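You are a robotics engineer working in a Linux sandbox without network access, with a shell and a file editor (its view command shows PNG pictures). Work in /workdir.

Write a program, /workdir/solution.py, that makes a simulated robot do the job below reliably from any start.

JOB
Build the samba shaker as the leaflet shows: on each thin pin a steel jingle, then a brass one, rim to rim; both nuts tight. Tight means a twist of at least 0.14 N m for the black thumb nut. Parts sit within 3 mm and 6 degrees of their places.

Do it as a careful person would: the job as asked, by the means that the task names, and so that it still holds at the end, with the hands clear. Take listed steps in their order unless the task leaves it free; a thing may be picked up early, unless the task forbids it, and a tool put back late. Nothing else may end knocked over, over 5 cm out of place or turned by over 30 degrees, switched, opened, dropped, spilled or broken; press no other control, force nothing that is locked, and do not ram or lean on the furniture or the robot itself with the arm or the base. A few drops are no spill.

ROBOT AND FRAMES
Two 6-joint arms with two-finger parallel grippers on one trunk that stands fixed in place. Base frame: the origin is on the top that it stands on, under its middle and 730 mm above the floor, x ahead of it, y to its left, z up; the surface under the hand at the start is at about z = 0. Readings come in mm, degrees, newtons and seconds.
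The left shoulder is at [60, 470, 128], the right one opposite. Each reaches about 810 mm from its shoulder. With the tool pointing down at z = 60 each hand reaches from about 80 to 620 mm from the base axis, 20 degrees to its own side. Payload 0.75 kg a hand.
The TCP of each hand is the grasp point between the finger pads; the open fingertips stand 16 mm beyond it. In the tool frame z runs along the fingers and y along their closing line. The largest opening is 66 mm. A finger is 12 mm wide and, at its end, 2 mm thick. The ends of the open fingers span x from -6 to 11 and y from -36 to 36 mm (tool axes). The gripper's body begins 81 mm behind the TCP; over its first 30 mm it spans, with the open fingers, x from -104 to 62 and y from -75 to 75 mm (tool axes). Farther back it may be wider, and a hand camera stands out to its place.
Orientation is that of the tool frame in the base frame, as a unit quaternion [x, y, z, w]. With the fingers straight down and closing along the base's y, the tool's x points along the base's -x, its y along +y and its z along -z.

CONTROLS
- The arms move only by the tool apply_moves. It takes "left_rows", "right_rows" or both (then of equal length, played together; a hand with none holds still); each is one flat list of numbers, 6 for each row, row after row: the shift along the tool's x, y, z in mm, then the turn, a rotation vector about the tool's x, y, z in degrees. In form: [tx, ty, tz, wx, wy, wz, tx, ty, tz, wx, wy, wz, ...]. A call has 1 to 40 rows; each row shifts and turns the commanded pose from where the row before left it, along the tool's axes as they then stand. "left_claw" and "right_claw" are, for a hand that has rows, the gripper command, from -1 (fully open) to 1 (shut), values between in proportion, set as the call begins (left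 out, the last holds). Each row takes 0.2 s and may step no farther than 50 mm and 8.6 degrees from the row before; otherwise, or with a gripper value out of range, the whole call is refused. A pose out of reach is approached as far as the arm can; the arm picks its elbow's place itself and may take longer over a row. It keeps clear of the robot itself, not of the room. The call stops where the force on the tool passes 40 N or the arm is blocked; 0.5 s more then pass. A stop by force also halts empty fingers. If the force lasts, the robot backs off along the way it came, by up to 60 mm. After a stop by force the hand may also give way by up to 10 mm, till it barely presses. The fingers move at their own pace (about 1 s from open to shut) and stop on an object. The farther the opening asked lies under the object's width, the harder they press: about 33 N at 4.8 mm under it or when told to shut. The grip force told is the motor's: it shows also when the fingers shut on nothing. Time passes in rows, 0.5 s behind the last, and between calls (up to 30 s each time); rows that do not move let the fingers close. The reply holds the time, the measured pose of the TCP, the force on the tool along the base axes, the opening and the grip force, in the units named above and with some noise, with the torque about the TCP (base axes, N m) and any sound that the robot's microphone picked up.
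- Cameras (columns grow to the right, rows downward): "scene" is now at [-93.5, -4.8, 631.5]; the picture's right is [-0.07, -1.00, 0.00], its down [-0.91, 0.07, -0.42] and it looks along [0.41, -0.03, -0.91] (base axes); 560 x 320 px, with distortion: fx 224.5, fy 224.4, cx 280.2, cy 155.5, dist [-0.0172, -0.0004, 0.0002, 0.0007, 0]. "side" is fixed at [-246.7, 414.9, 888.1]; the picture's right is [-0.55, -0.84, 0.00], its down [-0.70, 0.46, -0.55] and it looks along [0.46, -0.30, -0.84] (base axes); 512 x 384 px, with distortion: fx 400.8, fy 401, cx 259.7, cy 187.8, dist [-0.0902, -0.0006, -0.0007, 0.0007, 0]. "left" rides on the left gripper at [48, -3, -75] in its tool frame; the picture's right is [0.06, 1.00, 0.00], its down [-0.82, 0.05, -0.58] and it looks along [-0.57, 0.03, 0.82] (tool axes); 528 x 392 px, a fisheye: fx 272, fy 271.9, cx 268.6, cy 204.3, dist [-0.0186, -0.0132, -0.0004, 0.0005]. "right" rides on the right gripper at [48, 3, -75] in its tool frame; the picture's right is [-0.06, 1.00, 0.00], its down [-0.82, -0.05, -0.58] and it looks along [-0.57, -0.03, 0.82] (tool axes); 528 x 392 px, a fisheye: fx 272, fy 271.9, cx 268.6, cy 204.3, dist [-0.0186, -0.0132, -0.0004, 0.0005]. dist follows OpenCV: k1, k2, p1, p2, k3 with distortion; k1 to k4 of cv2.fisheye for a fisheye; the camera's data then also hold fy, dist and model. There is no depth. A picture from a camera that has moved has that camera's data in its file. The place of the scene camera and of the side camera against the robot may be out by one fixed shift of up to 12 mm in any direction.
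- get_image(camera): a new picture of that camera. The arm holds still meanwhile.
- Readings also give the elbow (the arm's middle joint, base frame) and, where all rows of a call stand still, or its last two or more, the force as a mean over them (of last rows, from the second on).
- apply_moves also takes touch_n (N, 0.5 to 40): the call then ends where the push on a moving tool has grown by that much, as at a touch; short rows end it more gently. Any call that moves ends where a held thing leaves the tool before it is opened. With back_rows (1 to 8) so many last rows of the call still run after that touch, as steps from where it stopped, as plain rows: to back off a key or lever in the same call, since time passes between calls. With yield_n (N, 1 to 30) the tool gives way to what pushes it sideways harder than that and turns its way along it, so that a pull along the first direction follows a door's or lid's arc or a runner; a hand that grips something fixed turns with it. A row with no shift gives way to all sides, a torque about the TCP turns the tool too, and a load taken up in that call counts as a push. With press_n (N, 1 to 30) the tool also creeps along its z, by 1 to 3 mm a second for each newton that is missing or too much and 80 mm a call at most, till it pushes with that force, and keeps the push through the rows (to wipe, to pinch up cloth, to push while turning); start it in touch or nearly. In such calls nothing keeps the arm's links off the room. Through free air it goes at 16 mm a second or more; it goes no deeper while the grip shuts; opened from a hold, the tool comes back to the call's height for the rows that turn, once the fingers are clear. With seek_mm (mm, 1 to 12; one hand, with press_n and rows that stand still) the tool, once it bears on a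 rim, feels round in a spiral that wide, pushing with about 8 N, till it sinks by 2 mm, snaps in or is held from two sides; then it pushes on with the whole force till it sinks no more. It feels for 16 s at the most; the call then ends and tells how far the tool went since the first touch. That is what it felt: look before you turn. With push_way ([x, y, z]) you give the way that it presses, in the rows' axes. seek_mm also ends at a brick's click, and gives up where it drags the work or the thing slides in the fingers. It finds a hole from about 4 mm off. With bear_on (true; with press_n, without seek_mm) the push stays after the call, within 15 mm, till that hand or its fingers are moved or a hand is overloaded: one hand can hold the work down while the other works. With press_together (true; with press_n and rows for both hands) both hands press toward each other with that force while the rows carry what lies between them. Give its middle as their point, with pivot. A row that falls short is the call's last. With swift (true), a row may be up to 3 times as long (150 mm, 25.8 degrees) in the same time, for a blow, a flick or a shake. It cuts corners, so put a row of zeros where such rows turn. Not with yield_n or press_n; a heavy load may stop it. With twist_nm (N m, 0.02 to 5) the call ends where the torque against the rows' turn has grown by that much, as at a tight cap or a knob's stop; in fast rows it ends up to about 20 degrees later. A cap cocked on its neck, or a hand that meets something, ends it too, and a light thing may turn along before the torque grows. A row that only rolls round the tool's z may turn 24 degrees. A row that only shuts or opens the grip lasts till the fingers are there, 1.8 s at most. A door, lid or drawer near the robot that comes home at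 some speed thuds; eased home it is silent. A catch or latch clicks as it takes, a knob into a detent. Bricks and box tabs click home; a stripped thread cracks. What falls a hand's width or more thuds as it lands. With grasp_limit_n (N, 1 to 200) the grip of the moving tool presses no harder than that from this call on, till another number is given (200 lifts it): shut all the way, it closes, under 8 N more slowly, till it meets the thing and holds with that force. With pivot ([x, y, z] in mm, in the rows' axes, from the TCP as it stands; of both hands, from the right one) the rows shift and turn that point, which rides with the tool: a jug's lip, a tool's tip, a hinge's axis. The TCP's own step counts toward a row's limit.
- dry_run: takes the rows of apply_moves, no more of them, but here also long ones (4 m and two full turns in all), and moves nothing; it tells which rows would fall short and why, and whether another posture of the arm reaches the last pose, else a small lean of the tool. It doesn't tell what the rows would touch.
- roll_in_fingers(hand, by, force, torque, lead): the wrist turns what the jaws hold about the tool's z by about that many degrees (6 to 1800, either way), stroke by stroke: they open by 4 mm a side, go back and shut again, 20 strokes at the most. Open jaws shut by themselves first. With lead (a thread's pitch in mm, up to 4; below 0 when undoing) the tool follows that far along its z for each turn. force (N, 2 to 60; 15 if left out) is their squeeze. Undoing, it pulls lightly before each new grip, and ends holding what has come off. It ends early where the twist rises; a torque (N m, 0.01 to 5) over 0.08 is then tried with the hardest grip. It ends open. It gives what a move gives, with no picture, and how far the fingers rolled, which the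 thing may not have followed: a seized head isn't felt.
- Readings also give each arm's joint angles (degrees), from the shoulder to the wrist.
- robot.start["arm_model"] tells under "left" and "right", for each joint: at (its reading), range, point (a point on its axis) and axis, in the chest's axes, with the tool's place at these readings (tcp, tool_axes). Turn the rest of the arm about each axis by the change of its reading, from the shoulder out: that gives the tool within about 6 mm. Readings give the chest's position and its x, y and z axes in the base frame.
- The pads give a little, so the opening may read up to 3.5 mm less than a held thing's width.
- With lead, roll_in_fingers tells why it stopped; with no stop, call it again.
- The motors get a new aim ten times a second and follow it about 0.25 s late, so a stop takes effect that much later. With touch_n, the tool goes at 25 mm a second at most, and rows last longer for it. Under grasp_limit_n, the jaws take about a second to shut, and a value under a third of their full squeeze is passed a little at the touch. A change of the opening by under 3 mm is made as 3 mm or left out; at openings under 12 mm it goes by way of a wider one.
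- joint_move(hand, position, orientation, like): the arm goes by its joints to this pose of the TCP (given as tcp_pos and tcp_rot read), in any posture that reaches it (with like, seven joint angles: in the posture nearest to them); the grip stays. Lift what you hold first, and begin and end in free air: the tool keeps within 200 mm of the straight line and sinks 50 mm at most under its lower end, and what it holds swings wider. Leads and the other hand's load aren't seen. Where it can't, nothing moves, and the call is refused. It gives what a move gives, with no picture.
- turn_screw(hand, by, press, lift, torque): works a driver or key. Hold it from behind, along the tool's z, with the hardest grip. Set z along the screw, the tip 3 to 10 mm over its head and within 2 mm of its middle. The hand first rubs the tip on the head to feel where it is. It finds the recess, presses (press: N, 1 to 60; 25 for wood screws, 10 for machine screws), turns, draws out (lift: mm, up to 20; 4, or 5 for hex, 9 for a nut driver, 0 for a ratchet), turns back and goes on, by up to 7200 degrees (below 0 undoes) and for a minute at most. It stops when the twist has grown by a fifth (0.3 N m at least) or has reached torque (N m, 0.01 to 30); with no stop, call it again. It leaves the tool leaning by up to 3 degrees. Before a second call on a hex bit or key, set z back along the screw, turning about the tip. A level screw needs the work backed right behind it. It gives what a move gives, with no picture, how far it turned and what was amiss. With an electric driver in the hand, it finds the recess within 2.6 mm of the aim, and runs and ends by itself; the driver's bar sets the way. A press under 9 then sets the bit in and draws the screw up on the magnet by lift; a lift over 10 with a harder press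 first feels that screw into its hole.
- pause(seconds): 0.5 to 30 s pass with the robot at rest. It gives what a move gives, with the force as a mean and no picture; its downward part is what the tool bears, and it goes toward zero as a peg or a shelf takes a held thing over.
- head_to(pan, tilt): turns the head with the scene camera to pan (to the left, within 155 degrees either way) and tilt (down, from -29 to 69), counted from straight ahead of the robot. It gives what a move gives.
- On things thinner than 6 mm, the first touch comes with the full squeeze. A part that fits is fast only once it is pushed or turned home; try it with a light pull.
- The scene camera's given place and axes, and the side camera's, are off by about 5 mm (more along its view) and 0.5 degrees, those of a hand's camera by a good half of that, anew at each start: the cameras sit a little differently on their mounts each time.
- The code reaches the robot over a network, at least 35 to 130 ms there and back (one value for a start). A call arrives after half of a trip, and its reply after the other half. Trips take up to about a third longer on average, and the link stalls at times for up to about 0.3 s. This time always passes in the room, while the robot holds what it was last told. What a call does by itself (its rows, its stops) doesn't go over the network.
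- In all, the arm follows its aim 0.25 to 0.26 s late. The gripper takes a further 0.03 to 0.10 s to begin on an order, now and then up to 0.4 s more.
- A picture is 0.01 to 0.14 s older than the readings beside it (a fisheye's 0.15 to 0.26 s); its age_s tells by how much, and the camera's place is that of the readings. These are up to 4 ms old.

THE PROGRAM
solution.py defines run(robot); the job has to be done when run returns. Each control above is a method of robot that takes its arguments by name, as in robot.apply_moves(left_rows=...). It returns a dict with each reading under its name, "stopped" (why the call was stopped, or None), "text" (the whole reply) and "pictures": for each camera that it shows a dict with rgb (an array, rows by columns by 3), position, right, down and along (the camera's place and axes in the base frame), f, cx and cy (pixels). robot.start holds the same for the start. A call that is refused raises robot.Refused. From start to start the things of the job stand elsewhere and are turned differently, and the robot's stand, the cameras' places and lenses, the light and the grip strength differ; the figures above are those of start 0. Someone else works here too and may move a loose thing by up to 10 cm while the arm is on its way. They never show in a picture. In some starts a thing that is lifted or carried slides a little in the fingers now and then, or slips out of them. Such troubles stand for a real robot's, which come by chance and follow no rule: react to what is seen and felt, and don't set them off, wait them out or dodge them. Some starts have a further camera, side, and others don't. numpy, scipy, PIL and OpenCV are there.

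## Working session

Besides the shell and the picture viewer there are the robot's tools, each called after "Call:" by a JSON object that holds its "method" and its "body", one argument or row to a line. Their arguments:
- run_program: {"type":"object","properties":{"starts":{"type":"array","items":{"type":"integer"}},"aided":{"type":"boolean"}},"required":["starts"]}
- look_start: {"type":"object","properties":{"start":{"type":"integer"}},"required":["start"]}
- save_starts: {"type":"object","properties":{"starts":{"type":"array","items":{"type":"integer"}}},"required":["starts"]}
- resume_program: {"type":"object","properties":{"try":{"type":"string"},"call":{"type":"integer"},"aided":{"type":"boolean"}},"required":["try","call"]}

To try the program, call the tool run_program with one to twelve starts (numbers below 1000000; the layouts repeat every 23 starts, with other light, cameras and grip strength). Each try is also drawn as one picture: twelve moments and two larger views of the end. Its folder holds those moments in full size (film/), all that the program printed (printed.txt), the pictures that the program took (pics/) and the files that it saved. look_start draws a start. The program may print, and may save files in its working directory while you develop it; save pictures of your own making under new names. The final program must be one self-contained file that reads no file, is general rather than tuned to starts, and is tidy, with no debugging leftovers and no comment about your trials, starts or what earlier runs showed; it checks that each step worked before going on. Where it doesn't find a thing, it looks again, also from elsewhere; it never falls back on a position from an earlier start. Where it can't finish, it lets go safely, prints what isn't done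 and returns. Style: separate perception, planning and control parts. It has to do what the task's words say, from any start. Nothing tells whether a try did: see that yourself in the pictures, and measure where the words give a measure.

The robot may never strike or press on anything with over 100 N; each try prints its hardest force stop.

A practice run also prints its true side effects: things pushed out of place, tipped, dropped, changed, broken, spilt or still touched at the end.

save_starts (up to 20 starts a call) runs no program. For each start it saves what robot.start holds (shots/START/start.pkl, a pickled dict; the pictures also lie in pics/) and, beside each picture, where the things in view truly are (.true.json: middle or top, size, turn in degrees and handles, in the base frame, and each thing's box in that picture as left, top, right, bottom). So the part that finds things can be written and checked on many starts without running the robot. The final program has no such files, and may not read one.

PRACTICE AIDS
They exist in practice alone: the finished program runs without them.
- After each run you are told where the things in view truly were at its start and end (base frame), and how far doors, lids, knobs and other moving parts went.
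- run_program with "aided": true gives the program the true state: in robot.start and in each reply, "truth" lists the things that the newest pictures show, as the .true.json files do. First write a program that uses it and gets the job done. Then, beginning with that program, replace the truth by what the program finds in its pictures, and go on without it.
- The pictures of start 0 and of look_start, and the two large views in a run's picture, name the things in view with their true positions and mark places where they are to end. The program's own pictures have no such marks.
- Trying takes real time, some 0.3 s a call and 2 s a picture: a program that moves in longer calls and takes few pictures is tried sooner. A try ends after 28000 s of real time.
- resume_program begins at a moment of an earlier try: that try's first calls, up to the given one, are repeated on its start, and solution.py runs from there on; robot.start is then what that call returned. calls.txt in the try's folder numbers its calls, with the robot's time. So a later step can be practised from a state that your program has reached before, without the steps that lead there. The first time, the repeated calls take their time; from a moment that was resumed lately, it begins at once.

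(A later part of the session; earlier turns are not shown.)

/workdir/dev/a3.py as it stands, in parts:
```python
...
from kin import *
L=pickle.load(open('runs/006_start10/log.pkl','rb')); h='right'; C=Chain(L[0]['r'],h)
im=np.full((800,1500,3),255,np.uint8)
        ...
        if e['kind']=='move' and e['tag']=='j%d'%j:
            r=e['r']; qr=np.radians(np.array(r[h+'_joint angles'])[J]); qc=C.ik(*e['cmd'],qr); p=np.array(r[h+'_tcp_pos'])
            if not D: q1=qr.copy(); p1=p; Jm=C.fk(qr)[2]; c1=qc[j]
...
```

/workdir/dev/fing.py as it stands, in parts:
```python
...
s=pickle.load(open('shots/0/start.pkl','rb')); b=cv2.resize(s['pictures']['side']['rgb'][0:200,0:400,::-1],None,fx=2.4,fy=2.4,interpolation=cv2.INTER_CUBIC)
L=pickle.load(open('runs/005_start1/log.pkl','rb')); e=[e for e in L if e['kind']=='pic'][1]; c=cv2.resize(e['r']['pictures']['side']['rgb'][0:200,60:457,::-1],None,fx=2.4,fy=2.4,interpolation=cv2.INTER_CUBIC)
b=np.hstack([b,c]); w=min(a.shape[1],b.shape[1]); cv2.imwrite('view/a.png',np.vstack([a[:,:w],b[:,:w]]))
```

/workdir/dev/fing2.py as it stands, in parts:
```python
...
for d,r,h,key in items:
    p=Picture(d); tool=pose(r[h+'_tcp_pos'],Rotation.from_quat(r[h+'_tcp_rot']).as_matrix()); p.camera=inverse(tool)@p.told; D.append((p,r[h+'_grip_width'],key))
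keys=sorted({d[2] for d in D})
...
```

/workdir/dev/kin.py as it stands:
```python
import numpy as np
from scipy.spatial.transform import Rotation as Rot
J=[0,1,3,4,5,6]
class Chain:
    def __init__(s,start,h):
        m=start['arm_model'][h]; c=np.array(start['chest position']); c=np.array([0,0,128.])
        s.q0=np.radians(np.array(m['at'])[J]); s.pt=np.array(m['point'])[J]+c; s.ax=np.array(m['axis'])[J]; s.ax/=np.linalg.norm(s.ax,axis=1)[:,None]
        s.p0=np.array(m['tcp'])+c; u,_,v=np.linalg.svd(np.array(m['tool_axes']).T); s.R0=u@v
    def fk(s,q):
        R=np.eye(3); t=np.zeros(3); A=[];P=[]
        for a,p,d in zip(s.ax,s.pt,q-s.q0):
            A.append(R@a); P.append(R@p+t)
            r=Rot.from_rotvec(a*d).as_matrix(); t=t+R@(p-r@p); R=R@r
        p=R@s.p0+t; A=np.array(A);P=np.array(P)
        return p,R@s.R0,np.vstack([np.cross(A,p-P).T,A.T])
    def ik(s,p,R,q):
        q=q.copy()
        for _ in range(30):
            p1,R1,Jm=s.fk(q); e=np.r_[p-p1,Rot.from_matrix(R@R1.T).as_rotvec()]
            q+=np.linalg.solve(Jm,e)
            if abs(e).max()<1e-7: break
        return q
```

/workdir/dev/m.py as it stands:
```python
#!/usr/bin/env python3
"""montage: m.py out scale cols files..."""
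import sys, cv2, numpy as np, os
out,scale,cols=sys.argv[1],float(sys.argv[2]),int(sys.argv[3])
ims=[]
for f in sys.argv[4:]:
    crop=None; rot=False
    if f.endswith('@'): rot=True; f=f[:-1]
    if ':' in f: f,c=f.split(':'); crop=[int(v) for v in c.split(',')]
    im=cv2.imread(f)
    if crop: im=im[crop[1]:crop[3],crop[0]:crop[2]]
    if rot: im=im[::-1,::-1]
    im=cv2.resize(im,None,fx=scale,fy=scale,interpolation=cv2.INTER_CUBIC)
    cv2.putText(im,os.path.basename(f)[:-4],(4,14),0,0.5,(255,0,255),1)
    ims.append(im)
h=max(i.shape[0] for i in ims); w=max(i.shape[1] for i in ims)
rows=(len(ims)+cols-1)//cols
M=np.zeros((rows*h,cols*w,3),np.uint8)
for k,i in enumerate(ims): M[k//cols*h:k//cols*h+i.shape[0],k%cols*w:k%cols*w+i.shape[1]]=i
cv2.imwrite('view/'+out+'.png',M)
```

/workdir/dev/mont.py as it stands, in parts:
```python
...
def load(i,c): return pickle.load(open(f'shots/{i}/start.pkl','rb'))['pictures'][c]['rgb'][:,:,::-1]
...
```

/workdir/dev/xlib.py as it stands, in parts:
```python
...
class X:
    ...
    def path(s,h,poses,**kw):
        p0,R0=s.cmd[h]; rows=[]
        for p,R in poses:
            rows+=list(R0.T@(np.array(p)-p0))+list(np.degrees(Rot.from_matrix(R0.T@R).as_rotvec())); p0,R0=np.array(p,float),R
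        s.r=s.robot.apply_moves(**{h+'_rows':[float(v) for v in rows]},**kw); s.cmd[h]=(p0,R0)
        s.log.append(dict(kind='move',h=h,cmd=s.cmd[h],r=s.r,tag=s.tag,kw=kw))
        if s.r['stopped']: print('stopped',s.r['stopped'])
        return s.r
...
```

Call:
{"method": "run_program", "body": {
  "starts": [0,1,2,3,4,5,6,7,8,9,10,11]
}}

```text
start 0: the program ran to its end; ended at 10 s after 8 calls; force stops 0; side effects: none; picture: runs/007_start0/film.png
truly, at the start (base frame, mm): green shaker frame middle [161.0, 28.0, 32.0], turned -89.0 degrees; steel jingle middle [250.0, 341.0, 28.0], turned -82.0 degrees; steel jingle middle [328.0, 352.0, 28.0], turned -82.0 degrees; steel jingle middle [262.0, 264.0, 28.0], turned -82.0 degrees; steel jingle middle [339.0, 275.0, 28.0], turned -82.0 degrees; brass jingle middle [232.0, -213.0, 23.0], turned -89.0 degrees; brass jingle middle [310.0, -211.0, 23.0], turned -89.0 degrees; brass jingle middle [234.0, -291.0, 23.0], turned -89.0 degrees; brass jingle middle [312.0, -289.0, 23.0], turned -89.0 degrees; red spacer middle [97.0, 279.0, 15.0], turned -53.0 degrees; red spacer middle [340.0, 80.0, 15.0], turned 118.0 degrees; red spacer middle [294.0, -365.0, 15.0], turned 46.0 degrees; yellow top rail middle [286.0, 45.0, 5.0], turned -86.0 degrees; black thumb nut middle [163.0, -361.0, 10.0], turned -109.0 degrees; black thumb nut middle [70.0, 40.0, 10.0], turned -79.0 degrees; shaker leaflet middle [495.0, -55.0, 133.0], turned -92.0 degrees
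truly, at the end (base frame, mm): green shaker frame middle [161.0, 28.0, 32.0], turned -89.0 degrees; steel jingle middle [250.0, 341.0, 28.0], turned -82.0 degrees; steel jingle middle [328.0, 352.0, 28.0], turned -82.0 degrees; steel jingle middle [262.0, 264.0, 28.0], turned -82.0 degrees; steel jingle middle [339.0, 275.0, 28.0], turned -82.0 degrees; brass jingle middle [232.0, -213.0, 23.0], turned -89.0 degrees; brass jingle middle [310.0, -211.0, 23.0], turned -89.0 degrees; brass jingle middle [234.0, -291.0, 23.0], turned -89.0 degrees; brass jingle middle [312.0, -289.0, 23.0], turned -89.0 degrees; red spacer middle [97.0, 279.0, 15.0], turned -53.0 degrees; red spacer middle [340.0, 80.0, 15.0], turned 118.0 degrees; red spacer middle [294.0, -365.0, 15.0], turned 46.0 degrees; yellow top rail middle [286.0, 45.0, 5.0], turned -86.0 degrees; black thumb nut middle [163.0, -361.0, 10.0], turned -109.0 degrees; black thumb nut middle [70.0, 40.0, 10.0], turned -79.0 degrees; tube rattle middle [535.0, 600.0, 70.0], turned -90.0 degrees
[]

start 1: the program ran to its end; ended at 12 s after 8 calls; force stops 0; side effects: none; picture: runs/007_start1/film.png
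truly, at the start (base frame, mm): green shaker frame middle [309.0, -30.0, 32.0], turned -90.0 degrees; steel jingle middle [413.0, 197.0, 28.0], turned -84.0 degrees; steel jingle middle [491.0, 205.0, 28.0], turned -84.0 degrees; steel jingle middle [421.0, 120.0, 28.0], turned -84.0 degrees; steel jingle middle [499.0, 128.0, 28.0], turned -84.0 degrees; brass jingle middle [375.0, -342.0, 23.0], turned -91.0 degrees; brass jingle middle [453.0, -343.0, 23.0], turned -91.0 degrees; brass jingle middle [374.0, -420.0, 23.0], turned -91.0 degrees; brass jingle middle [452.0, -421.0, 23.0], turned -91.0 degrees; red spacer middle [124.0, 122.0, 15.0], turned 178.0 degrees; red spacer middle [224.0, -107.0, 15.0], turned -128.0 degrees; red spacer middle [222.0, -506.0, 15.0], turned -86.0 degrees; yellow top rail middle [444.0, -102.0, 5.0], turned -67.0 degrees; black thumb nut middle [358.0, -559.0, 10.0], turned -104.0 degrees; black thumb nut middle [297.0, -354.0, 10.0], turned -16.0 degrees; jingle peg board middle [456.0, 162.0, 16.0], turned -84.0 degrees
truly, at the end (base frame, mm): green shaker frame middle [309.0, -30.0, 32.0], turned -90.0 degrees; steel jingle middle [413.0, 197.0, 28.0], turned -84.0 degrees; steel jingle middle [491.0, 205.0, 28.0], turned -84.0 degrees; steel jingle middle [421.0, 120.0, 28.0], turned -84.0 degrees; steel jingle middle [499.0, 128.0, 28.0], turned -84.0 degrees; brass jingle middle [375.0, -342.0, 23.0], turned -91.0 degrees; brass jingle middle [453.0, -343.0, 23.0], turned -91.0 degrees; brass jingle middle [374.0, -420.0, 23.0], turned -91.0 degrees; brass jingle middle [452.0, -421.0, 23.0], turned -91.0 degrees; red spacer middle [124.0, 122.0, 15.0], turned 178.0 degrees; red spacer middle [224.0, -107.0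, 15.0], turned -128.0 degrees; red spacer middle [222.0, -506.0, 15.0], turned -86.0 degrees; yellow top rail middle [444.0, -102.0, 5.0], turned -67.0 degrees; black thumb nut middle [358.0, -559.0, 10.0], turned -104.0 degrees; black thumb nut middle [297.0, -354.0, 10.0], turned -16.0 degrees; jingle peg board middle [414.0, -382.0, 16.0], turned -91.0 degrees
[]

start 2: the program ran to its end; ended at 12 s after 8 calls; force stops 0; side effects: none; picture: runs/007_start2/film.png
truly, at the start (base frame, mm): green shaker frame middle [215.0, -50.0, 32.0], turned -90.0 degrees; steel jingle middle [304.0, 275.0, 28.0], turned -99.0 degrees; steel jingle middle [381.0, 264.0, 28.0], turned -99.0 degrees; steel jingle middle [292.0, 198.0, 28.0], turned -99.0 degrees; steel jingle middle [370.0, 187.0, 28.0], turned -99.0 degrees; brass jingle middle [294.0, -301.0, 23.0], turned -83.0 degrees; brass jingle middle [371.0, -291.0, 23.0], turned -83.0 degrees; brass jingle middle [303.0, -379.0, 23.0], turned -83.0 degrees; brass jingle middle [381.0, -369.0, 23.0], turned -83.0 degrees; red spacer middle [108.0, 335.0, 15.0], turned 36.0 degrees; red spacer middle [109.0, -78.0, 15.0], turned 13.0 degrees; red spacer middle [168.0, -124.0, 15.0], turned -23.0 degrees; yellow top rail middle [352.0, -46.0, 5.0], turned -75.0 degrees; black thumb nut middle [222.0, -466.0, 10.0], turned -110.0 degrees; black thumb nut middle [120.0, -38.0, 10.0], turned -8.0 degrees; jingle peg board middle [337.0, 231.0, 16.0], turned -99.0 degrees
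truly, at the end (base frame, mm): green shaker frame middle [215.0, -50.0, 32.0], turned -90.0 degrees; steel jingle middle [304.0, 275.0, 28.0], turned -99.0 degrees; steel jingle middle [381.0, 264.0, 28.0], turned -99.0 degrees; steel jingle middle [292.0, 198.0, 28.0], turned -99.0 degrees; steel jingle middle [370.0, 187.0, 28.0], turned -99.0 degrees; brass jingle middle [294.0, -301.0, 23.0], turned -83.0 degrees; brass jingle middle [371.0, -291.0, 23.0], turned -83.0 degrees; brass jingle middle [303.0, -379.0, 23.0], turned -83.0 degrees; brass jingle middle [381.0, -369.0, 23.0], turned -83.0 degrees; red spacer middle [108.0, 335.0, 15.0], turned 36.0 degrees; red spacer middle [109.0, -78.0, 15.0], turned 13.0 degrees; red spacer middle [168.0, -124.0, 15.0], turned -23.0 degrees; yellow top rail middle [352.0, -46.0, 5.0], turned -75.0 degrees; black thumb nut middle [222.0, -466.0, 10.0], turned -110.0 degrees; black thumb nut middle [120.0, -38.0, 10.0], turned -8.0 degrees; jingle peg board middle [337.0, -335.0, 16.0], turned -83.0 degrees
[]

start 3: the program ran to its end; ended at 11 s after 8 calls; force stops 0; side effects: none; picture: runs/007_start3/film.png
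truly, at the start (base frame, mm): green shaker frame middle [265.0, 0.0, 32.0], turned -90.0 degrees; steel jingle middle [354.0, 312.0, 28.0], turned -99.0 degrees; steel jingle middle [431.0, 299.0, 28.0], turned -99.0 degrees; steel jingle middle [342.0, 235.0, 28.0], turned -99.0 degrees; steel jingle middle [419.0, 222.0, 28.0], turned -99.0 degrees; brass jingle middle [328.0, -175.0, 23.0], turned -88.0 degrees; brass jingle middle [406.0, -173.0, 23.0], turned -88.0 degrees; brass jingle middle [331.0, -253.0, 23.0], turned -88.0 degrees; brass jingle middle [409.0, -250.0, 23.0], turned -88.0 degrees; red spacer middle [386.0, 115.0, 15.0], turned -44.0 degrees; red spacer middle [250.0, 322.0, 15.0], turned -93.0 degrees; red spacer middle [560.0, -232.0, 15.0], turned 54.0 degrees; yellow top rail middle [131.0, -57.0, 5.0], turned 99.0 degrees; black thumb nut middle [186.0, -297.0, 10.0], turned 80.0 degrees; black thumb nut middle [423.0, -331.0, 10.0], turned -39.0 degrees; jingle peg board middle [369.0, -213.0, 16.0], turned -88.0 degrees
truly, at the end (base frame, mm): green shaker frame middle [265.0, 0.0, 32.0], turned -90.0 degrees; steel jingle middle [354.0, 312.0, 28.0], turned -99.0 degrees; steel jingle middle [431.0, 299.0, 28.0], turned -99.0 degrees; steel jingle middle [342.0, 235.0, 28.0], turned -99.0 degrees; steel jingle middle [419.0, 222.0, 28.0], turned -99.0 degrees; brass jingle middle [328.0, -175.0, 23.0], turned -88.0 degrees; brass jingle middle [406.0, -173.0, 23.0], turned -88.0 degrees; brass jingle middle [331.0, -253.0, 23.0], turned -88.0 degrees; brass jingle middle [409.0, -250.0, 23.0], turned -88.0 degrees; red spacer middle [386.0, 115.0, 15.0], turned -44.0 degrees; red spacer middle [250.0, 322.0, 15.0], turned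 -93.0 degrees; red spacer middle [560.0, -232.0, 15.0], turned 54.0 degrees; yellow top rail middle [131.0, -57.0, 5.0], turned 99.0 degrees; black thumb nut middle [186.0, -297.0, 10.0], turned 80.0 degrees; black thumb nut middle [423.0, -331.0, 10.0], turned -39.0 degrees; tube rattle middle [635.0, 600.0, 70.0], turned -90.0 degrees
[]

start 4: the program ran to its end; ended at 11 s after 8 calls; force stops 0; side effects: none; picture: runs/007_start4/film.png
truly, at the start (base frame, mm): green shaker frame middle [293.0, -42.0, 32.0], turned 93.0 degrees; steel jingle middle [401.0, 258.0, 28.0], turned -100.0 degrees; steel jingle middle [478.0, 245.0, 28.0], turned -100.0 degrees; steel jingle middle [388.0, 181.0, 28.0], turned -100.0 degrees; steel jingle middle [465.0, 168.0, 28.0], turned -100.0 degrees; brass jingle middle [424.0, -317.0, 23.0], turned -78.0 degrees; brass jingle middle [500.0, -301.0, 23.0], turned -78.0 degrees; brass jingle middle [440.0, -394.0, 23.0], turned -78.0 degrees; brass jingle middle [516.0, -377.0, 23.0], turned -78.0 degrees; red spacer middle [162.0, 197.0, 15.0], turned 122.0 degrees; red spacer middle [209.0, 94.0, 15.0], turned 107.0 degrees; red spacer middle [486.0, -182.0, 15.0], turned 71.0 degrees; yellow top rail middle [390.0, -43.0, 5.0], turned -79.0 degrees; black thumb nut middle [267.0, -365.0, 10.0], turned 34.0 degrees; black thumb nut middle [206.0, -481.0, 10.0], turned -88.0 degrees; jingle peg board middle [433.0, 213.0, 16.0], turned -100.0 degrees
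truly, at the end (base frame, mm): green shaker frame middle [293.0, -42.0, 32.0], turned 93.0 degrees; steel jingle middle [401.0, 258.0, 28.0], turned -100.0 degrees; steel jingle middle [478.0, 245.0, 28.0], turned -100.0 degrees; steel jingle middle [388.0, 181.0, 28.0], turned -100.0 degrees; steel jingle middle [465.0, 168.0, 28.0], turned -100.0 degrees; brass jingle middle [424.0, -317.0, 23.0], turned -78.0 degrees; brass jingle middle [500.0, -301.0, 23.0], turned -78.0 degrees; brass jingle middle [440.0, -394.0, 23.0], turned -78.0 degrees; brass jingle middle [516.0, -377.0, 23.0], turned -78.0 degrees; red spacer middle [162.0, 197.0, 15.0], turned 122.0 degrees; red spacer middle [209.0, 94.0, 15.0], turned 107.0 degrees; red spacer middle [486.0, -182.0, 15.0], turned 71.0 degrees; yellow top rail middle [390.0, -43.0, 5.0], turned -79.0 degrees; black thumb nut middle [267.0, -365.0, 10.0], turned 34.0 degrees; black thumb nut middle [206.0, -481.0, 10.0], turned -88.0 degrees; jingle peg board middle [470.0, -347.0, 16.0], turned -78.0 degrees
[]

start 5: the program ran to its end; ended at 11 s after 8 calls; force stops 0; side effects: none; picture: runs/007_start5/film.png
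truly, at the start (base frame, mm): green shaker frame middle [313.0, -126.0, 32.0], turned -90.0 degrees; steel jingle middle [402.0, 194.0, 28.0], turned -93.0 degrees; steel jingle middle [480.0, 189.0, 28.0], turned -93.0 degrees; steel jingle middle [397.0, 116.0, 28.0], turned -93.0 degrees; steel jingle middle [475.0, 112.0, 28.0], turned -93.0 degrees; brass jingle middle [408.0, -317.0, 23.0], turned -89.0 degrees; brass jingle middle [486.0, -316.0, 23.0], turned -89.0 degrees; brass jingle middle [409.0, -395.0, 23.0], turned -89.0 degrees; brass jingle middle [487.0, -394.0, 23.0], turned -89.0 degrees; red spacer middle [222.0, 10.0, 15.0], turned -148.0 degrees; red spacer middle [562.0, 192.0, 15.0], turned -153.0 degrees; red spacer middle [271.0, -403.0, 15.0], turned -105.0 degrees; yellow top rail middle [422.0, -104.0, 5.0], turned -81.0 degrees; black thumb nut middle [111.0, -282.0, 10.0], turned 56.0 degrees; black thumb nut middle [135.0, -334.0, 10.0], turned 107.0 degrees; jingle peg board middle [439.0, 153.0, 16.0], turned -93.0 degrees
truly, at the end (base frame, mm): green shaker frame middle [313.0, -126.0, 32.0], turned -90.0 degrees; steel jingle middle [402.0, 194.0, 28.0], turned -93.0 degrees; steel jingle middle [480.0, 189.0, 28.0], turned -93.0 degrees; steel jingle middle [397.0, 116.0, 28.0], turned -93.0 degrees; steel jingle middle [475.0, 112.0, 28.0], turned -93.0 degrees; brass jingle middle [408.0, -317.0, 23.0], turned -89.0 degrees; brass jingle middle [486.0, -316.0, 23.0], turned -89.0 degrees; brass jingle middle [409.0, -395.0, 23.0], turned -89.0 degrees; brass jingle middle [487.0, -394.0, 23.0], turned -89.0 degrees; red spacer middle [222.0, 10.0, 15.0], turned -148.0 degrees; red spacer middle [562.0, 192.0,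 15.0], turned -153.0 degrees; red spacer middle [271.0, -403.0, 15.0], turned -105.0 degrees; yellow top rail middle [422.0, -104.0, 5.0], turned -81.0 degrees; black thumb nut middle [111.0, -282.0, 10.0], turned 56.0 degrees; black thumb nut middle [135.0, -334.0, 10.0], turned 107.0 degrees; jingle peg board middle [448.0, -355.0, 16.0], turned -89.0 degrees
[]

start 6: the program ran to its end; ended at 11 s after 8 calls; force stops 0; side effects: none; picture: runs/007_start6/film.png
truly, at the start (base frame, mm): green shaker frame middle [265.0, -157.0, 32.0], turned -91.0 degrees; steel jingle middle [300.0, 204.0, 28.0], turned -90.0 degrees; steel jingle middle [378.0, 205.0, 28.0], turned -90.0 degrees; steel jingle middle [300.0, 126.0, 28.0], turned -90.0 degrees; steel jingle middle [378.0, 127.0, 28.0], turned -90.0 degrees; brass jingle middle [340.0, -322.0, 23.0], turned -90.0 degrees; brass jingle middle [418.0, -322.0, 23.0], turned -90.0 degrees; brass jingle middle [341.0, -400.0, 23.0], turned -90.0 degrees; brass jingle middle [419.0, -400.0, 23.0], turned -90.0 degrees; red spacer middle [367.0, -109.0, 15.0], turned -74.0 degrees; red spacer middle [123.0, -127.0, 15.0], turned -77.0 degrees; red spacer middle [92.0, -175.0, 15.0], turned -139.0 degrees; yellow top rail middle [168.0, 55.0, 5.0], turned 90.0 degrees; black thumb nut middle [209.0, -179.0, 10.0], turned 107.0 degrees; black thumb nut middle [151.0, -184.0, 10.0], turned 30.0 degrees; jingle peg board middle [339.0, 165.0, 16.0], turned -90.0 degrees
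truly, at the end (base frame, mm): green shaker frame middle [265.0, -157.0, 32.0], turned -91.0 degrees; steel jingle middle [300.0, 204.0, 28.0], turned -90.0 degrees; steel jingle middle [378.0, 205.0, 28.0], turned -90.0 degrees; steel jingle middle [300.0, 126.0, 28.0], turned -90.0 degrees; steel jingle middle [378.0, 127.0, 28.0], turned -90.0 degrees; brass jingle middle [340.0, -322.0, 23.0], turned -90.0 degrees; brass jingle middle [418.0, -322.0, 23.0], turned -90.0 degrees; brass jingle middle [341.0, -400.0, 23.0], turned -90.0 degrees; brass jingle middle [419.0, -400.0, 23.0], turned -90.0 degrees; red spacer middle [367.0, -109.0, 15.0], turned -74.0 degrees; red spacer middle [123.0, -127.0, 15.0], turned -77.0 degrees; red spacer middle [92.0, -175.0, 15.0], turned -139.0 degrees; yellow top rail middle [168.0, 55.0, 5.0], turned 90.0 degrees; black thumb nut middle [209.0, -179.0, 10.0], turned 107.0 degrees; black thumb nut middle [151.0, -184.0, 10.0], turned 30.0 degrees; jingle peg board middle [380.0, -361.0, 16.0], turned -90.0 degrees
[]

start 7: the program ran to its end; ended at 12 s after 8 calls; force stops 0; side effects: none; picture: runs/007_start7/film.png
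truly, at the start (base frame, mm): green shaker frame middle [252.0, -81.0, 32.0], turned -89.0 degrees; steel jingle middle [352.0, 225.0, 28.0], turned -105.0 degrees; steel jingle middle [428.0, 205.0, 28.0], turned -105.0 degrees; steel jingle middle [332.0, 150.0, 28.0], turned -105.0 degrees; steel jingle middle [408.0, 130.0, 28.0], turned -105.0 degrees; brass jingle middle [336.0, -326.0, 23.0], turned -90.0 degrees; brass jingle middle [414.0, -326.0, 23.0], turned -90.0 degrees; brass jingle middle [336.0, -404.0, 23.0], turned -90.0 degrees; brass jingle middle [414.0, -404.0, 23.0], turned -90.0 degrees; red spacer middle [139.0, 233.0, 15.0], turned -134.0 degrees; red spacer middle [118.0, -103.0, 15.0], turned -111.0 degrees; red spacer middle [269.0, -383.0, 15.0], turned 158.0 degrees; yellow top rail middle [357.0, -102.0, 5.0], turned 92.0 degrees; black thumb nut middle [200.0, -443.0, 10.0], turned -11.0 degrees; black thumb nut middle [52.0, -209.0, 10.0], turned -146.0 degrees; jingle peg board middle [380.0, 177.0, 16.0], turned -105.0 degrees
truly, at the end (base frame, mm): green shaker frame middle [252.0, -81.0, 32.0], turned -89.0 degrees; steel jingle middle [352.0, 225.0, 28.0], turned -105.0 degrees; steel jingle middle [428.0, 205.0, 28.0], turned -105.0 degrees; steel jingle middle [332.0, 150.0, 28.0], turned -105.0 degrees; steel jingle middle [408.0, 130.0, 28.0], turned -105.0 degrees; brass jingle middle [336.0, -326.0, 23.0], turned -90.0 degrees; brass jingle middle [414.0, -326.0, 23.0], turned -90.0 degrees; brass jingle middle [336.0, -404.0, 23.0], turned -90.0 degrees; brass jingle middle [414.0, -404.0, 23.0], turned -90.0 degrees; red spacer middle [139.0, 233.0, 15.0], turned -134.0 degrees; red spacer middle [118.0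, -103.0, 15.0], turned -111.0 degrees; red spacer middle [269.0, -383.0, 15.0], turned 158.0 degrees; yellow top rail middle [357.0, -102.0, 5.0], turned 92.0 degrees; black thumb nut middle [200.0, -443.0, 10.0], turned -11.0 degrees; black thumb nut middle [52.0, -209.0, 10.0], turned -146.0 degrees; jingle peg board middle [375.0, -365.0, 16.0], turned -90.0 degrees
[]

start 8: the program ran to its end; ended at 11 s after 8 calls; force stops 0; side effects: none; picture: runs/007_start8/film.png
truly, at the start (base frame, mm): green shaker frame middle [240.0, -123.0, 32.0], turned -86.0 degrees; steel jingle middle [346.0, 163.0, 28.0], turned -77.0 degrees; steel jingle middle [422.0, 180.0, 28.0], turned -77.0 degrees; steel jingle middle [363.0, 86.0, 28.0], turned -77.0 degrees; steel jingle middle [439.0, 103.0, 28.0], turned -77.0 degrees; brass jingle middle [337.0, -325.0, 23.0], turned -92.0 degrees; brass jingle middle [415.0, -328.0, 23.0], turned -92.0 degrees; brass jingle middle [334.0, -403.0, 23.0], turned -92.0 degrees; brass jingle middle [412.0, -406.0, 23.0], turned -92.0 degrees; red spacer middle [210.0, 227.0, 15.0], turned -166.0 degrees; red spacer middle [587.0, 141.0, 15.0], turned -88.0 degrees; red spacer middle [287.0, -472.0, 15.0], turned 10.0 degrees; yellow top rail middle [60.0, -203.0, 5.0], turned -87.0 degrees; black thumb nut middle [351.0, -533.0, 10.0], turned 157.0 degrees; black thumb nut middle [357.0, -471.0, 10.0], turned 120.0 degrees; jingle peg board middle [393.0, 133.0, 16.0], turned -77.0 degrees
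truly, at the end (base frame, mm): green shaker frame middle [240.0, -123.0, 32.0], turned -86.0 degrees; steel jingle middle [346.0, 163.0, 28.0], turned -77.0 degrees; steel jingle middle [422.0, 180.0, 28.0], turned -77.0 degrees; steel jingle middle [363.0, 86.0, 28.0], turned -77.0 degrees; steel jingle middle [439.0, 103.0, 28.0], turned -77.0 degrees; brass jingle middle [337.0, -325.0, 23.0], turned -92.0 degrees; brass jingle middle [415.0, -328.0, 23.0], turned -92.0 degrees; brass jingle middle [334.0, -403.0, 23.0], turned -92.0 degrees; brass jingle middle [412.0, -406.0, 23.0], turned -92.0 degrees; red spacer middle [210.0, 227.0, 15.0], turned -166.0 degrees; red spacer middle [587.0, 141.0, 15.0], turned -88.0 degrees; red spacer middle [287.0, -472.0, 15.0], turned 10.0 degrees; yellow top rail middle [60.0, -203.0, 5.0], turned -87.0 degrees; black thumb nut middle [351.0, -533.0, 10.0], turned 157.0 degrees; black thumb nut middle [357.0, -471.0, 10.0], turned 120.0 degrees; jingle peg board middle [375.0, -366.0, 16.0], turned -92.0 degrees
[]

start 9: the program ran to its end; ended at 11 s after 8 calls; force stops 0; side effects: none; picture: runs/007_start9/film.png
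truly, at the start (base frame, mm): green shaker frame middle [265.0, -100.0, 32.0], turned -90.0 degrees; steel jingle middle [345.0, 240.0, 28.0], turned -98.0 degrees; steel jingle middle [423.0, 229.0, 28.0], turned -98.0 degrees; steel jingle middle [335.0, 163.0, 28.0], turned -98.0 degrees; steel jingle middle [412.0, 152.0, 28.0], turned -98.0 degrees; brass jingle middle [395.0, -347.0, 23.0], turned -115.0 degrees; brass jingle middle [466.0, -380.0, 23.0], turned -115.0 degrees; brass jingle middle [362.0, -418.0, 23.0], turned -115.0 degrees; brass jingle middle [433.0, -451.0, 23.0], turned -115.0 degrees; red spacer middle [188.0, 232.0, 15.0], turned -15.0 degrees; red spacer middle [182.0, -86.0, 15.0], turned -123.0 degrees; red spacer middle [223.0, -253.0, 15.0], turned 16.0 degrees; yellow top rail middle [395.0, -119.0, 5.0], turned -94.0 degrees; black thumb nut middle [192.0, -326.0, 10.0], turned 46.0 degrees; black thumb nut middle [159.0, -232.0, 10.0], turned -21.0 degrees; jingle peg board middle [379.0, 196.0, 16.0], turned -98.0 degrees
truly, at the end (base frame, mm): green shaker frame middle [265.0, -100.0, 32.0], turned -90.0 degrees; steel jingle middle [345.0, 240.0, 28.0], turned -98.0 degrees; steel jingle middle [423.0, 229.0, 28.0], turned -98.0 degrees; steel jingle middle [335.0, 163.0, 28.0], turned -98.0 degrees; steel jingle middle [412.0, 152.0, 28.0], turned -98.0 degrees; brass jingle middle [395.0, -347.0, 23.0], turned -115.0 degrees; brass jingle middle [466.0, -380.0, 23.0], turned -115.0 degrees; brass jingle middle [362.0, -418.0, 23.0], turned -115.0 degrees; brass jingle middle [433.0, -451.0, 23.0], turned -115.0 degrees; red spacer middle [188.0, 232.0, 15.0], turned -15.0 degrees; red spacer middle [182.0, -86.0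, 15.0], turned -123.0 degrees; red spacer middle [223.0, -253.0, 15.0], turned 16.0 degrees; yellow top rail middle [395.0, -119.0, 5.0], turned -94.0 degrees; black thumb nut middle [192.0, -326.0, 10.0], turned 46.0 degrees; black thumb nut middle [159.0, -232.0, 10.0], turned -21.0 degrees; jingle peg board middle [414.0, -399.0, 16.0], turned -115.0 degrees
[]

start 10: the program ran to its end; ended at 12 s after 8 calls; force stops 0; side effects: none; picture: runs/007_start10/film.png
truly, at the start (base frame, mm): green shaker frame middle [222.0, 99.0, 32.0], turned 95.0 degrees; steel jingle middle [325.0, 270.0, 28.0], turned -89.0 degrees; steel jingle middle [403.0, 271.0, 28.0], turned -89.0 degrees; steel jingle middle [326.0, 192.0, 28.0], turned -89.0 degrees; steel jingle middle [404.0, 193.0, 28.0], turned -89.0 degrees; brass jingle middle [441.0, -272.0, 23.0], turned -84.0 degrees; brass jingle middle [519.0, -263.0, 23.0], turned -84.0 degrees; brass jingle middle [449.0, -349.0, 23.0], turned -84.0 degrees; brass jingle middle [527.0, -341.0, 23.0], turned -84.0 degrees; red spacer middle [357.0, 67.0, 15.0], turned -90.0 degrees; red spacer middle [105.0, -105.0, 15.0], turned 106.0 degrees; red spacer middle [297.0, -351.0, 15.0], turned -100.0 degrees; yellow top rail middle [339.0, -129.0, 5.0], turned -92.0 degrees; black thumb nut middle [240.0, -468.0, 10.0], turned 99.0 degrees; black thumb nut middle [434.0, -440.0, 10.0], turned -98.0 degrees; jingle peg board middle [364.0, 231.0, 16.0], turned -89.0 degrees
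truly, at the end (base frame, mm): green shaker frame middle [222.0, 99.0, 32.0], turned 95.0 degrees; steel jingle middle [325.0, 270.0, 28.0], turned -89.0 degrees; steel jingle middle [403.0, 271.0, 28.0], turned -89.0 degrees; steel jingle middle [326.0, 192.0, 28.0], turned -89.0 degrees; steel jingle middle [404.0, 193.0, 28.0], turned -89.0 degrees; brass jingle middle [441.0, -272.0, 23.0], turned -84.0 degrees; brass jingle middle [519.0, -263.0, 23.0], turned -84.0 degrees; brass jingle middle [449.0, -349.0, 23.0], turned -84.0 degrees; brass jingle middle [527.0, -341.0, 23.0], turned -84.0 degrees; red spacer middle [357.0, 67.0, 15.0], turned -90.0 degrees; red spacer middle [105.0, -105.0, 15.0], turned 106.0 degrees; red spacer middle [297.0, -351.0, 15.0], turned -100.0 degrees; yellow top rail middle [339.0, -129.0, 5.0], turned -92.0 degrees; black thumb nut middle [240.0, -468.0, 10.0], turned 99.0 degrees; black thumb nut middle [434.0, -440.0, 10.0], turned -98.0 degrees
[]

start 11: the program ran to its end; ended at 11 s after 8 calls; force stops 0; side effects: none; picture: runs/007_start11/film.png
truly, at the start (base frame, mm): green shaker frame middle [286.0, 22.0, 32.0], turned -95.0 degrees; steel jingle middle [288.0, 396.0, 28.0], turned -65.0 degrees; steel jingle middle [359.0, 429.0, 28.0], turned -65.0 degrees; steel jingle middle [321.0, 326.0, 28.0], turned -65.0 degrees; steel jingle middle [392.0, 359.0, 28.0], turned -65.0 degrees; brass jingle middle [395.0, -155.0, 23.0], turned -90.0 degrees; brass jingle middle [473.0, -155.0, 23.0], turned -90.0 degrees; brass jingle middle [395.0, -233.0, 23.0], turned -90.0 degrees; brass jingle middle [473.0, -233.0, 23.0], turned -90.0 degrees; red spacer middle [68.0, 87.0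, 15.0], turned -65.0 degrees; red spacer middle [212.0, -2.0, 15.0], turned 48.0 degrees; red spacer middle [363.0, -348.0, 15.0], turned -44.0 degrees; yellow top rail middle [444.0, 105.0, 5.0], turned -86.0 degrees; black thumb nut middle [242.0, -360.0, 10.0], turned 10.0 degrees; black thumb nut middle [72.0, -123.0, 10.0], turned 31.0 degrees; jingle peg board middle [434.0, -194.0, 16.0], turned -90.0 degrees
truly, at the end (base frame, mm): green shaker frame middle [286.0, 22.0, 32.0], turned -95.0 degrees; steel jingle middle [288.0, 396.0, 28.0], turned -65.0 degrees; steel jingle middle [359.0, 429.0, 28.0], turned -65.0 degrees; steel jingle middle [321.0, 326.0, 28.0], turned -65.0 degrees; steel jingle middle [392.0, 359.0, 28.0], turned -65.0 degrees; brass jingle middle [395.0, -155.0, 23.0], turned -90.0 degrees; brass jingle middle [473.0, -155.0, 23.0], turned -90.0 degrees; brass jingle middle [395.0, -233.0, 23.0], turned -90.0 degrees; brass jingle middle [473.0, -233.0, 23.0], turned -90.0 degrees; red spacer middle [68.0, 87.0, 15.0], turned -65.0 degrees; red spacer middle [212.0, -2.0, 15.0], turned 48.0 degrees; red spacer middle [363.0, -348.0, 15.0], turned -44.0 degrees; yellow top rail middle [444.0, 105.0, 5.0], turned -86.0 degrees; black thumb nut middle [242.0, -360.0, 10.0], turned 10.0 degrees; black thumb nut middle [72.0, -123.0, 10.0], turned 31.0 degrees; jingle peg board middle [340.0, 377.0, 16.0], turned -65.0 degrees
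[]
```

```bash
cd /workdir; ls runs/007_start3/pics; python3 dev/m.py m1 1.0 3 $(for i in 0 3 5 6 8 11; do ls runs/007_start$i/pics/*_scene.png | tail -1; done)
```

```text
000_left.json
000_left.png
000_right.json
000_right.png
000_scene.json
000_scene.png
000_side.json
000_side.png
008_scene.json
008_scene.png
009_left.json
009_left.png
010_right.json
010_right.png
```

View /workdir/view/m1.png

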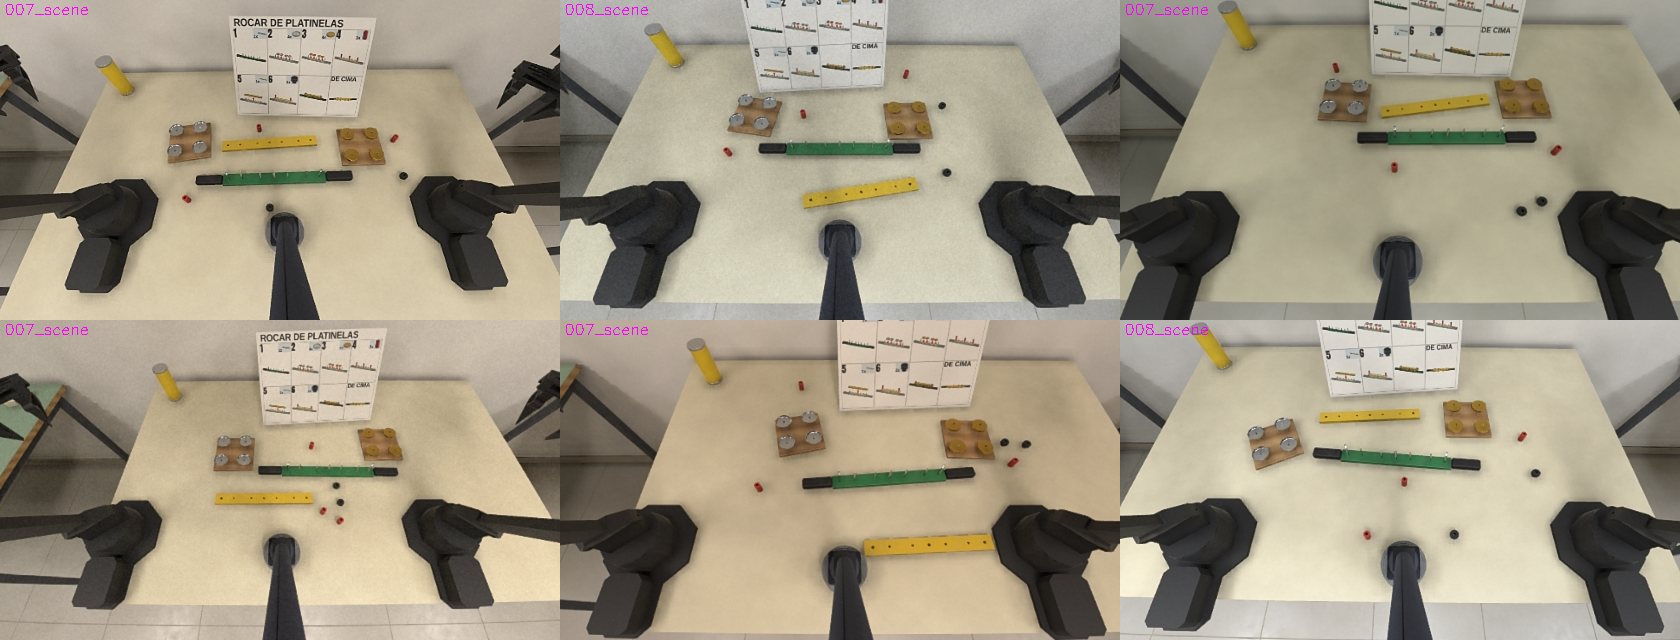

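```bash
cd /workdir; cat > dev/lead.py <<'E'
import sys,pickle; sys.path.insert(0,'dev')
from kin import *
import matplotlib; matplotlib.use('Agg'); import matplotlib.pyplot as plt
np.set_printoptions(precision=2,suppress=True,linewidth=200)
fig,ax=plt.subplots(4,6,figsize=(16,9)); k=0
for run in ('runs/005_start1','runs/005_start10'):
    L=pickle.load(open(run+'/log.pkl','rb'))
    for h in('left','right'):
        C=Chain(L[0]['r'],h); D=[]; prev=None
        for e in L:
            if e['kind']!='move' or e['h']!=h: continue
            r=e['r']; q=C.ik(np.array(r[h+'_tcp_pos']),Rot.from_quat(r[h+'_tcp_rot']).as_matrix(),np.radians(np.array(r[h+'_joint angles'])[J])); qc=C.ik(*e['cmd'],q)
            if prev is not None: D.append(np.r_[np.degrees(q-prev),np.degrees(qc-q),np.hypot(*(e['cmd'][0][:2]-C.pt[0][:2]))])
            prev=q
        D=np.array(D)
        for j in range(6): ax[k,j].scatter(np.arcsinh(D[:,j]),D[:,6+j],c=D[:,12],s=12); ax[k,j].grid()
        k+=1
plt.tight_layout(); plt.savefig('view/lead.png',dpi=80)
E
python3 dev/lead.py
```

```text
Traceback (most recent call last):
  File "/workdir/dev/lead.py", line 3, in <module>
    import matplotlib; matplotlib.use('Agg'); import matplotlib.pyplot as plt
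    ^^^^^^^^^^^^^^^^^
ModuleNotFoundError: No module named 'matplotlib'
```

View /workdir/view/lead.png

```text
The path /workdir/view/lead.png does not exist. Please provide a valid path.
```

```bash
cd /workdir; cat > dev/plot.py <<'E'
import cv2,numpy as np
def panel(series,w=260,h=170,title=''):
    """series: list of (x,y,colour or values,line)"""
    im=np.full((h,w,3),255,np.uint8); X=np.concatenate([np.asarray(s[0],float) for s in series]); Y=np.concatenate([np.asarray(s[1],float) for s in series])
    x0,x1,y0,y1=X.min(),X.max()+1e-9,Y.min(),Y.max()+1e-9
    f=lambda x,y:(int(8+(x-x0)/(x1-x0)*(w-16)),int(h-14-(y-y0)/(y1-y0)*(h-30)))
    if y0<0<y1: cv2.line(im,f(x0,0),f(x1,0),(190,190,190))
    if x0<0<x1: cv2.line(im,f(0,y0),f(0,y1),(190,190,190))
    for s in series:
        pts=[f(a,b) for a,b in zip(s[0],s[1])]
        for i,p in enumerate(pts):
            c=s[2] if isinstance(s[2],tuple) else (int(255*(1-s[2][i])),0,int(255*s[2][i])); cv2.circle(im,p,2,c,-1)
            if len(s)>3 and i: cv2.line(im,pts[i-1],p,c)
    cv2.putText(im,'%s y %.2f..%.2f'%(title,y0,y1),(4,11),0,.4,(0,0,0)); cv2.putText(im,'x %.2f..%.2f'%(x0,x1),(4,h-2),0,.35,(0,0,0)); cv2.rectangle(im,(0,0),(w-1,h-1),(0,0,0))
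    return im
def save(rows,name): cv2.imwrite('/workdir/view/'+name+'.png',np.vstack([np.hstack(r) for r in rows]))
E
python3 - <<'E'
s=open('dev/lead.py').read()
s=s.replace("import matplotlib; matplotlib.use('Agg'); import matplotlib.pyplot as plt","from plot import *").replace("fig,ax=plt.subplots(4,6,figsize=(16,9)); k=0","rows=[];k=0")
s=s.replace("        for j in range(6): ax[k,j].scatter(np.arcsinh(D[:,j]),D[:,6+j],c=D[:,12],s=12); ax[k,j].grid()","        rows.append([panel([(np.arcsinh(D[:,j]),D[:,6+j],np.clip((D[:,12]-250)/300,0,1))],title='j%d'%j) for j in range(6)])")
s=s.replace("plt.tight_layout(); plt.savefig('view/lead.png',dpi=80)","save(rows,'lead')")
open('dev/lead.py','w').write(s)
E
python3 dev/lead.py
```

```text
(no output)
```

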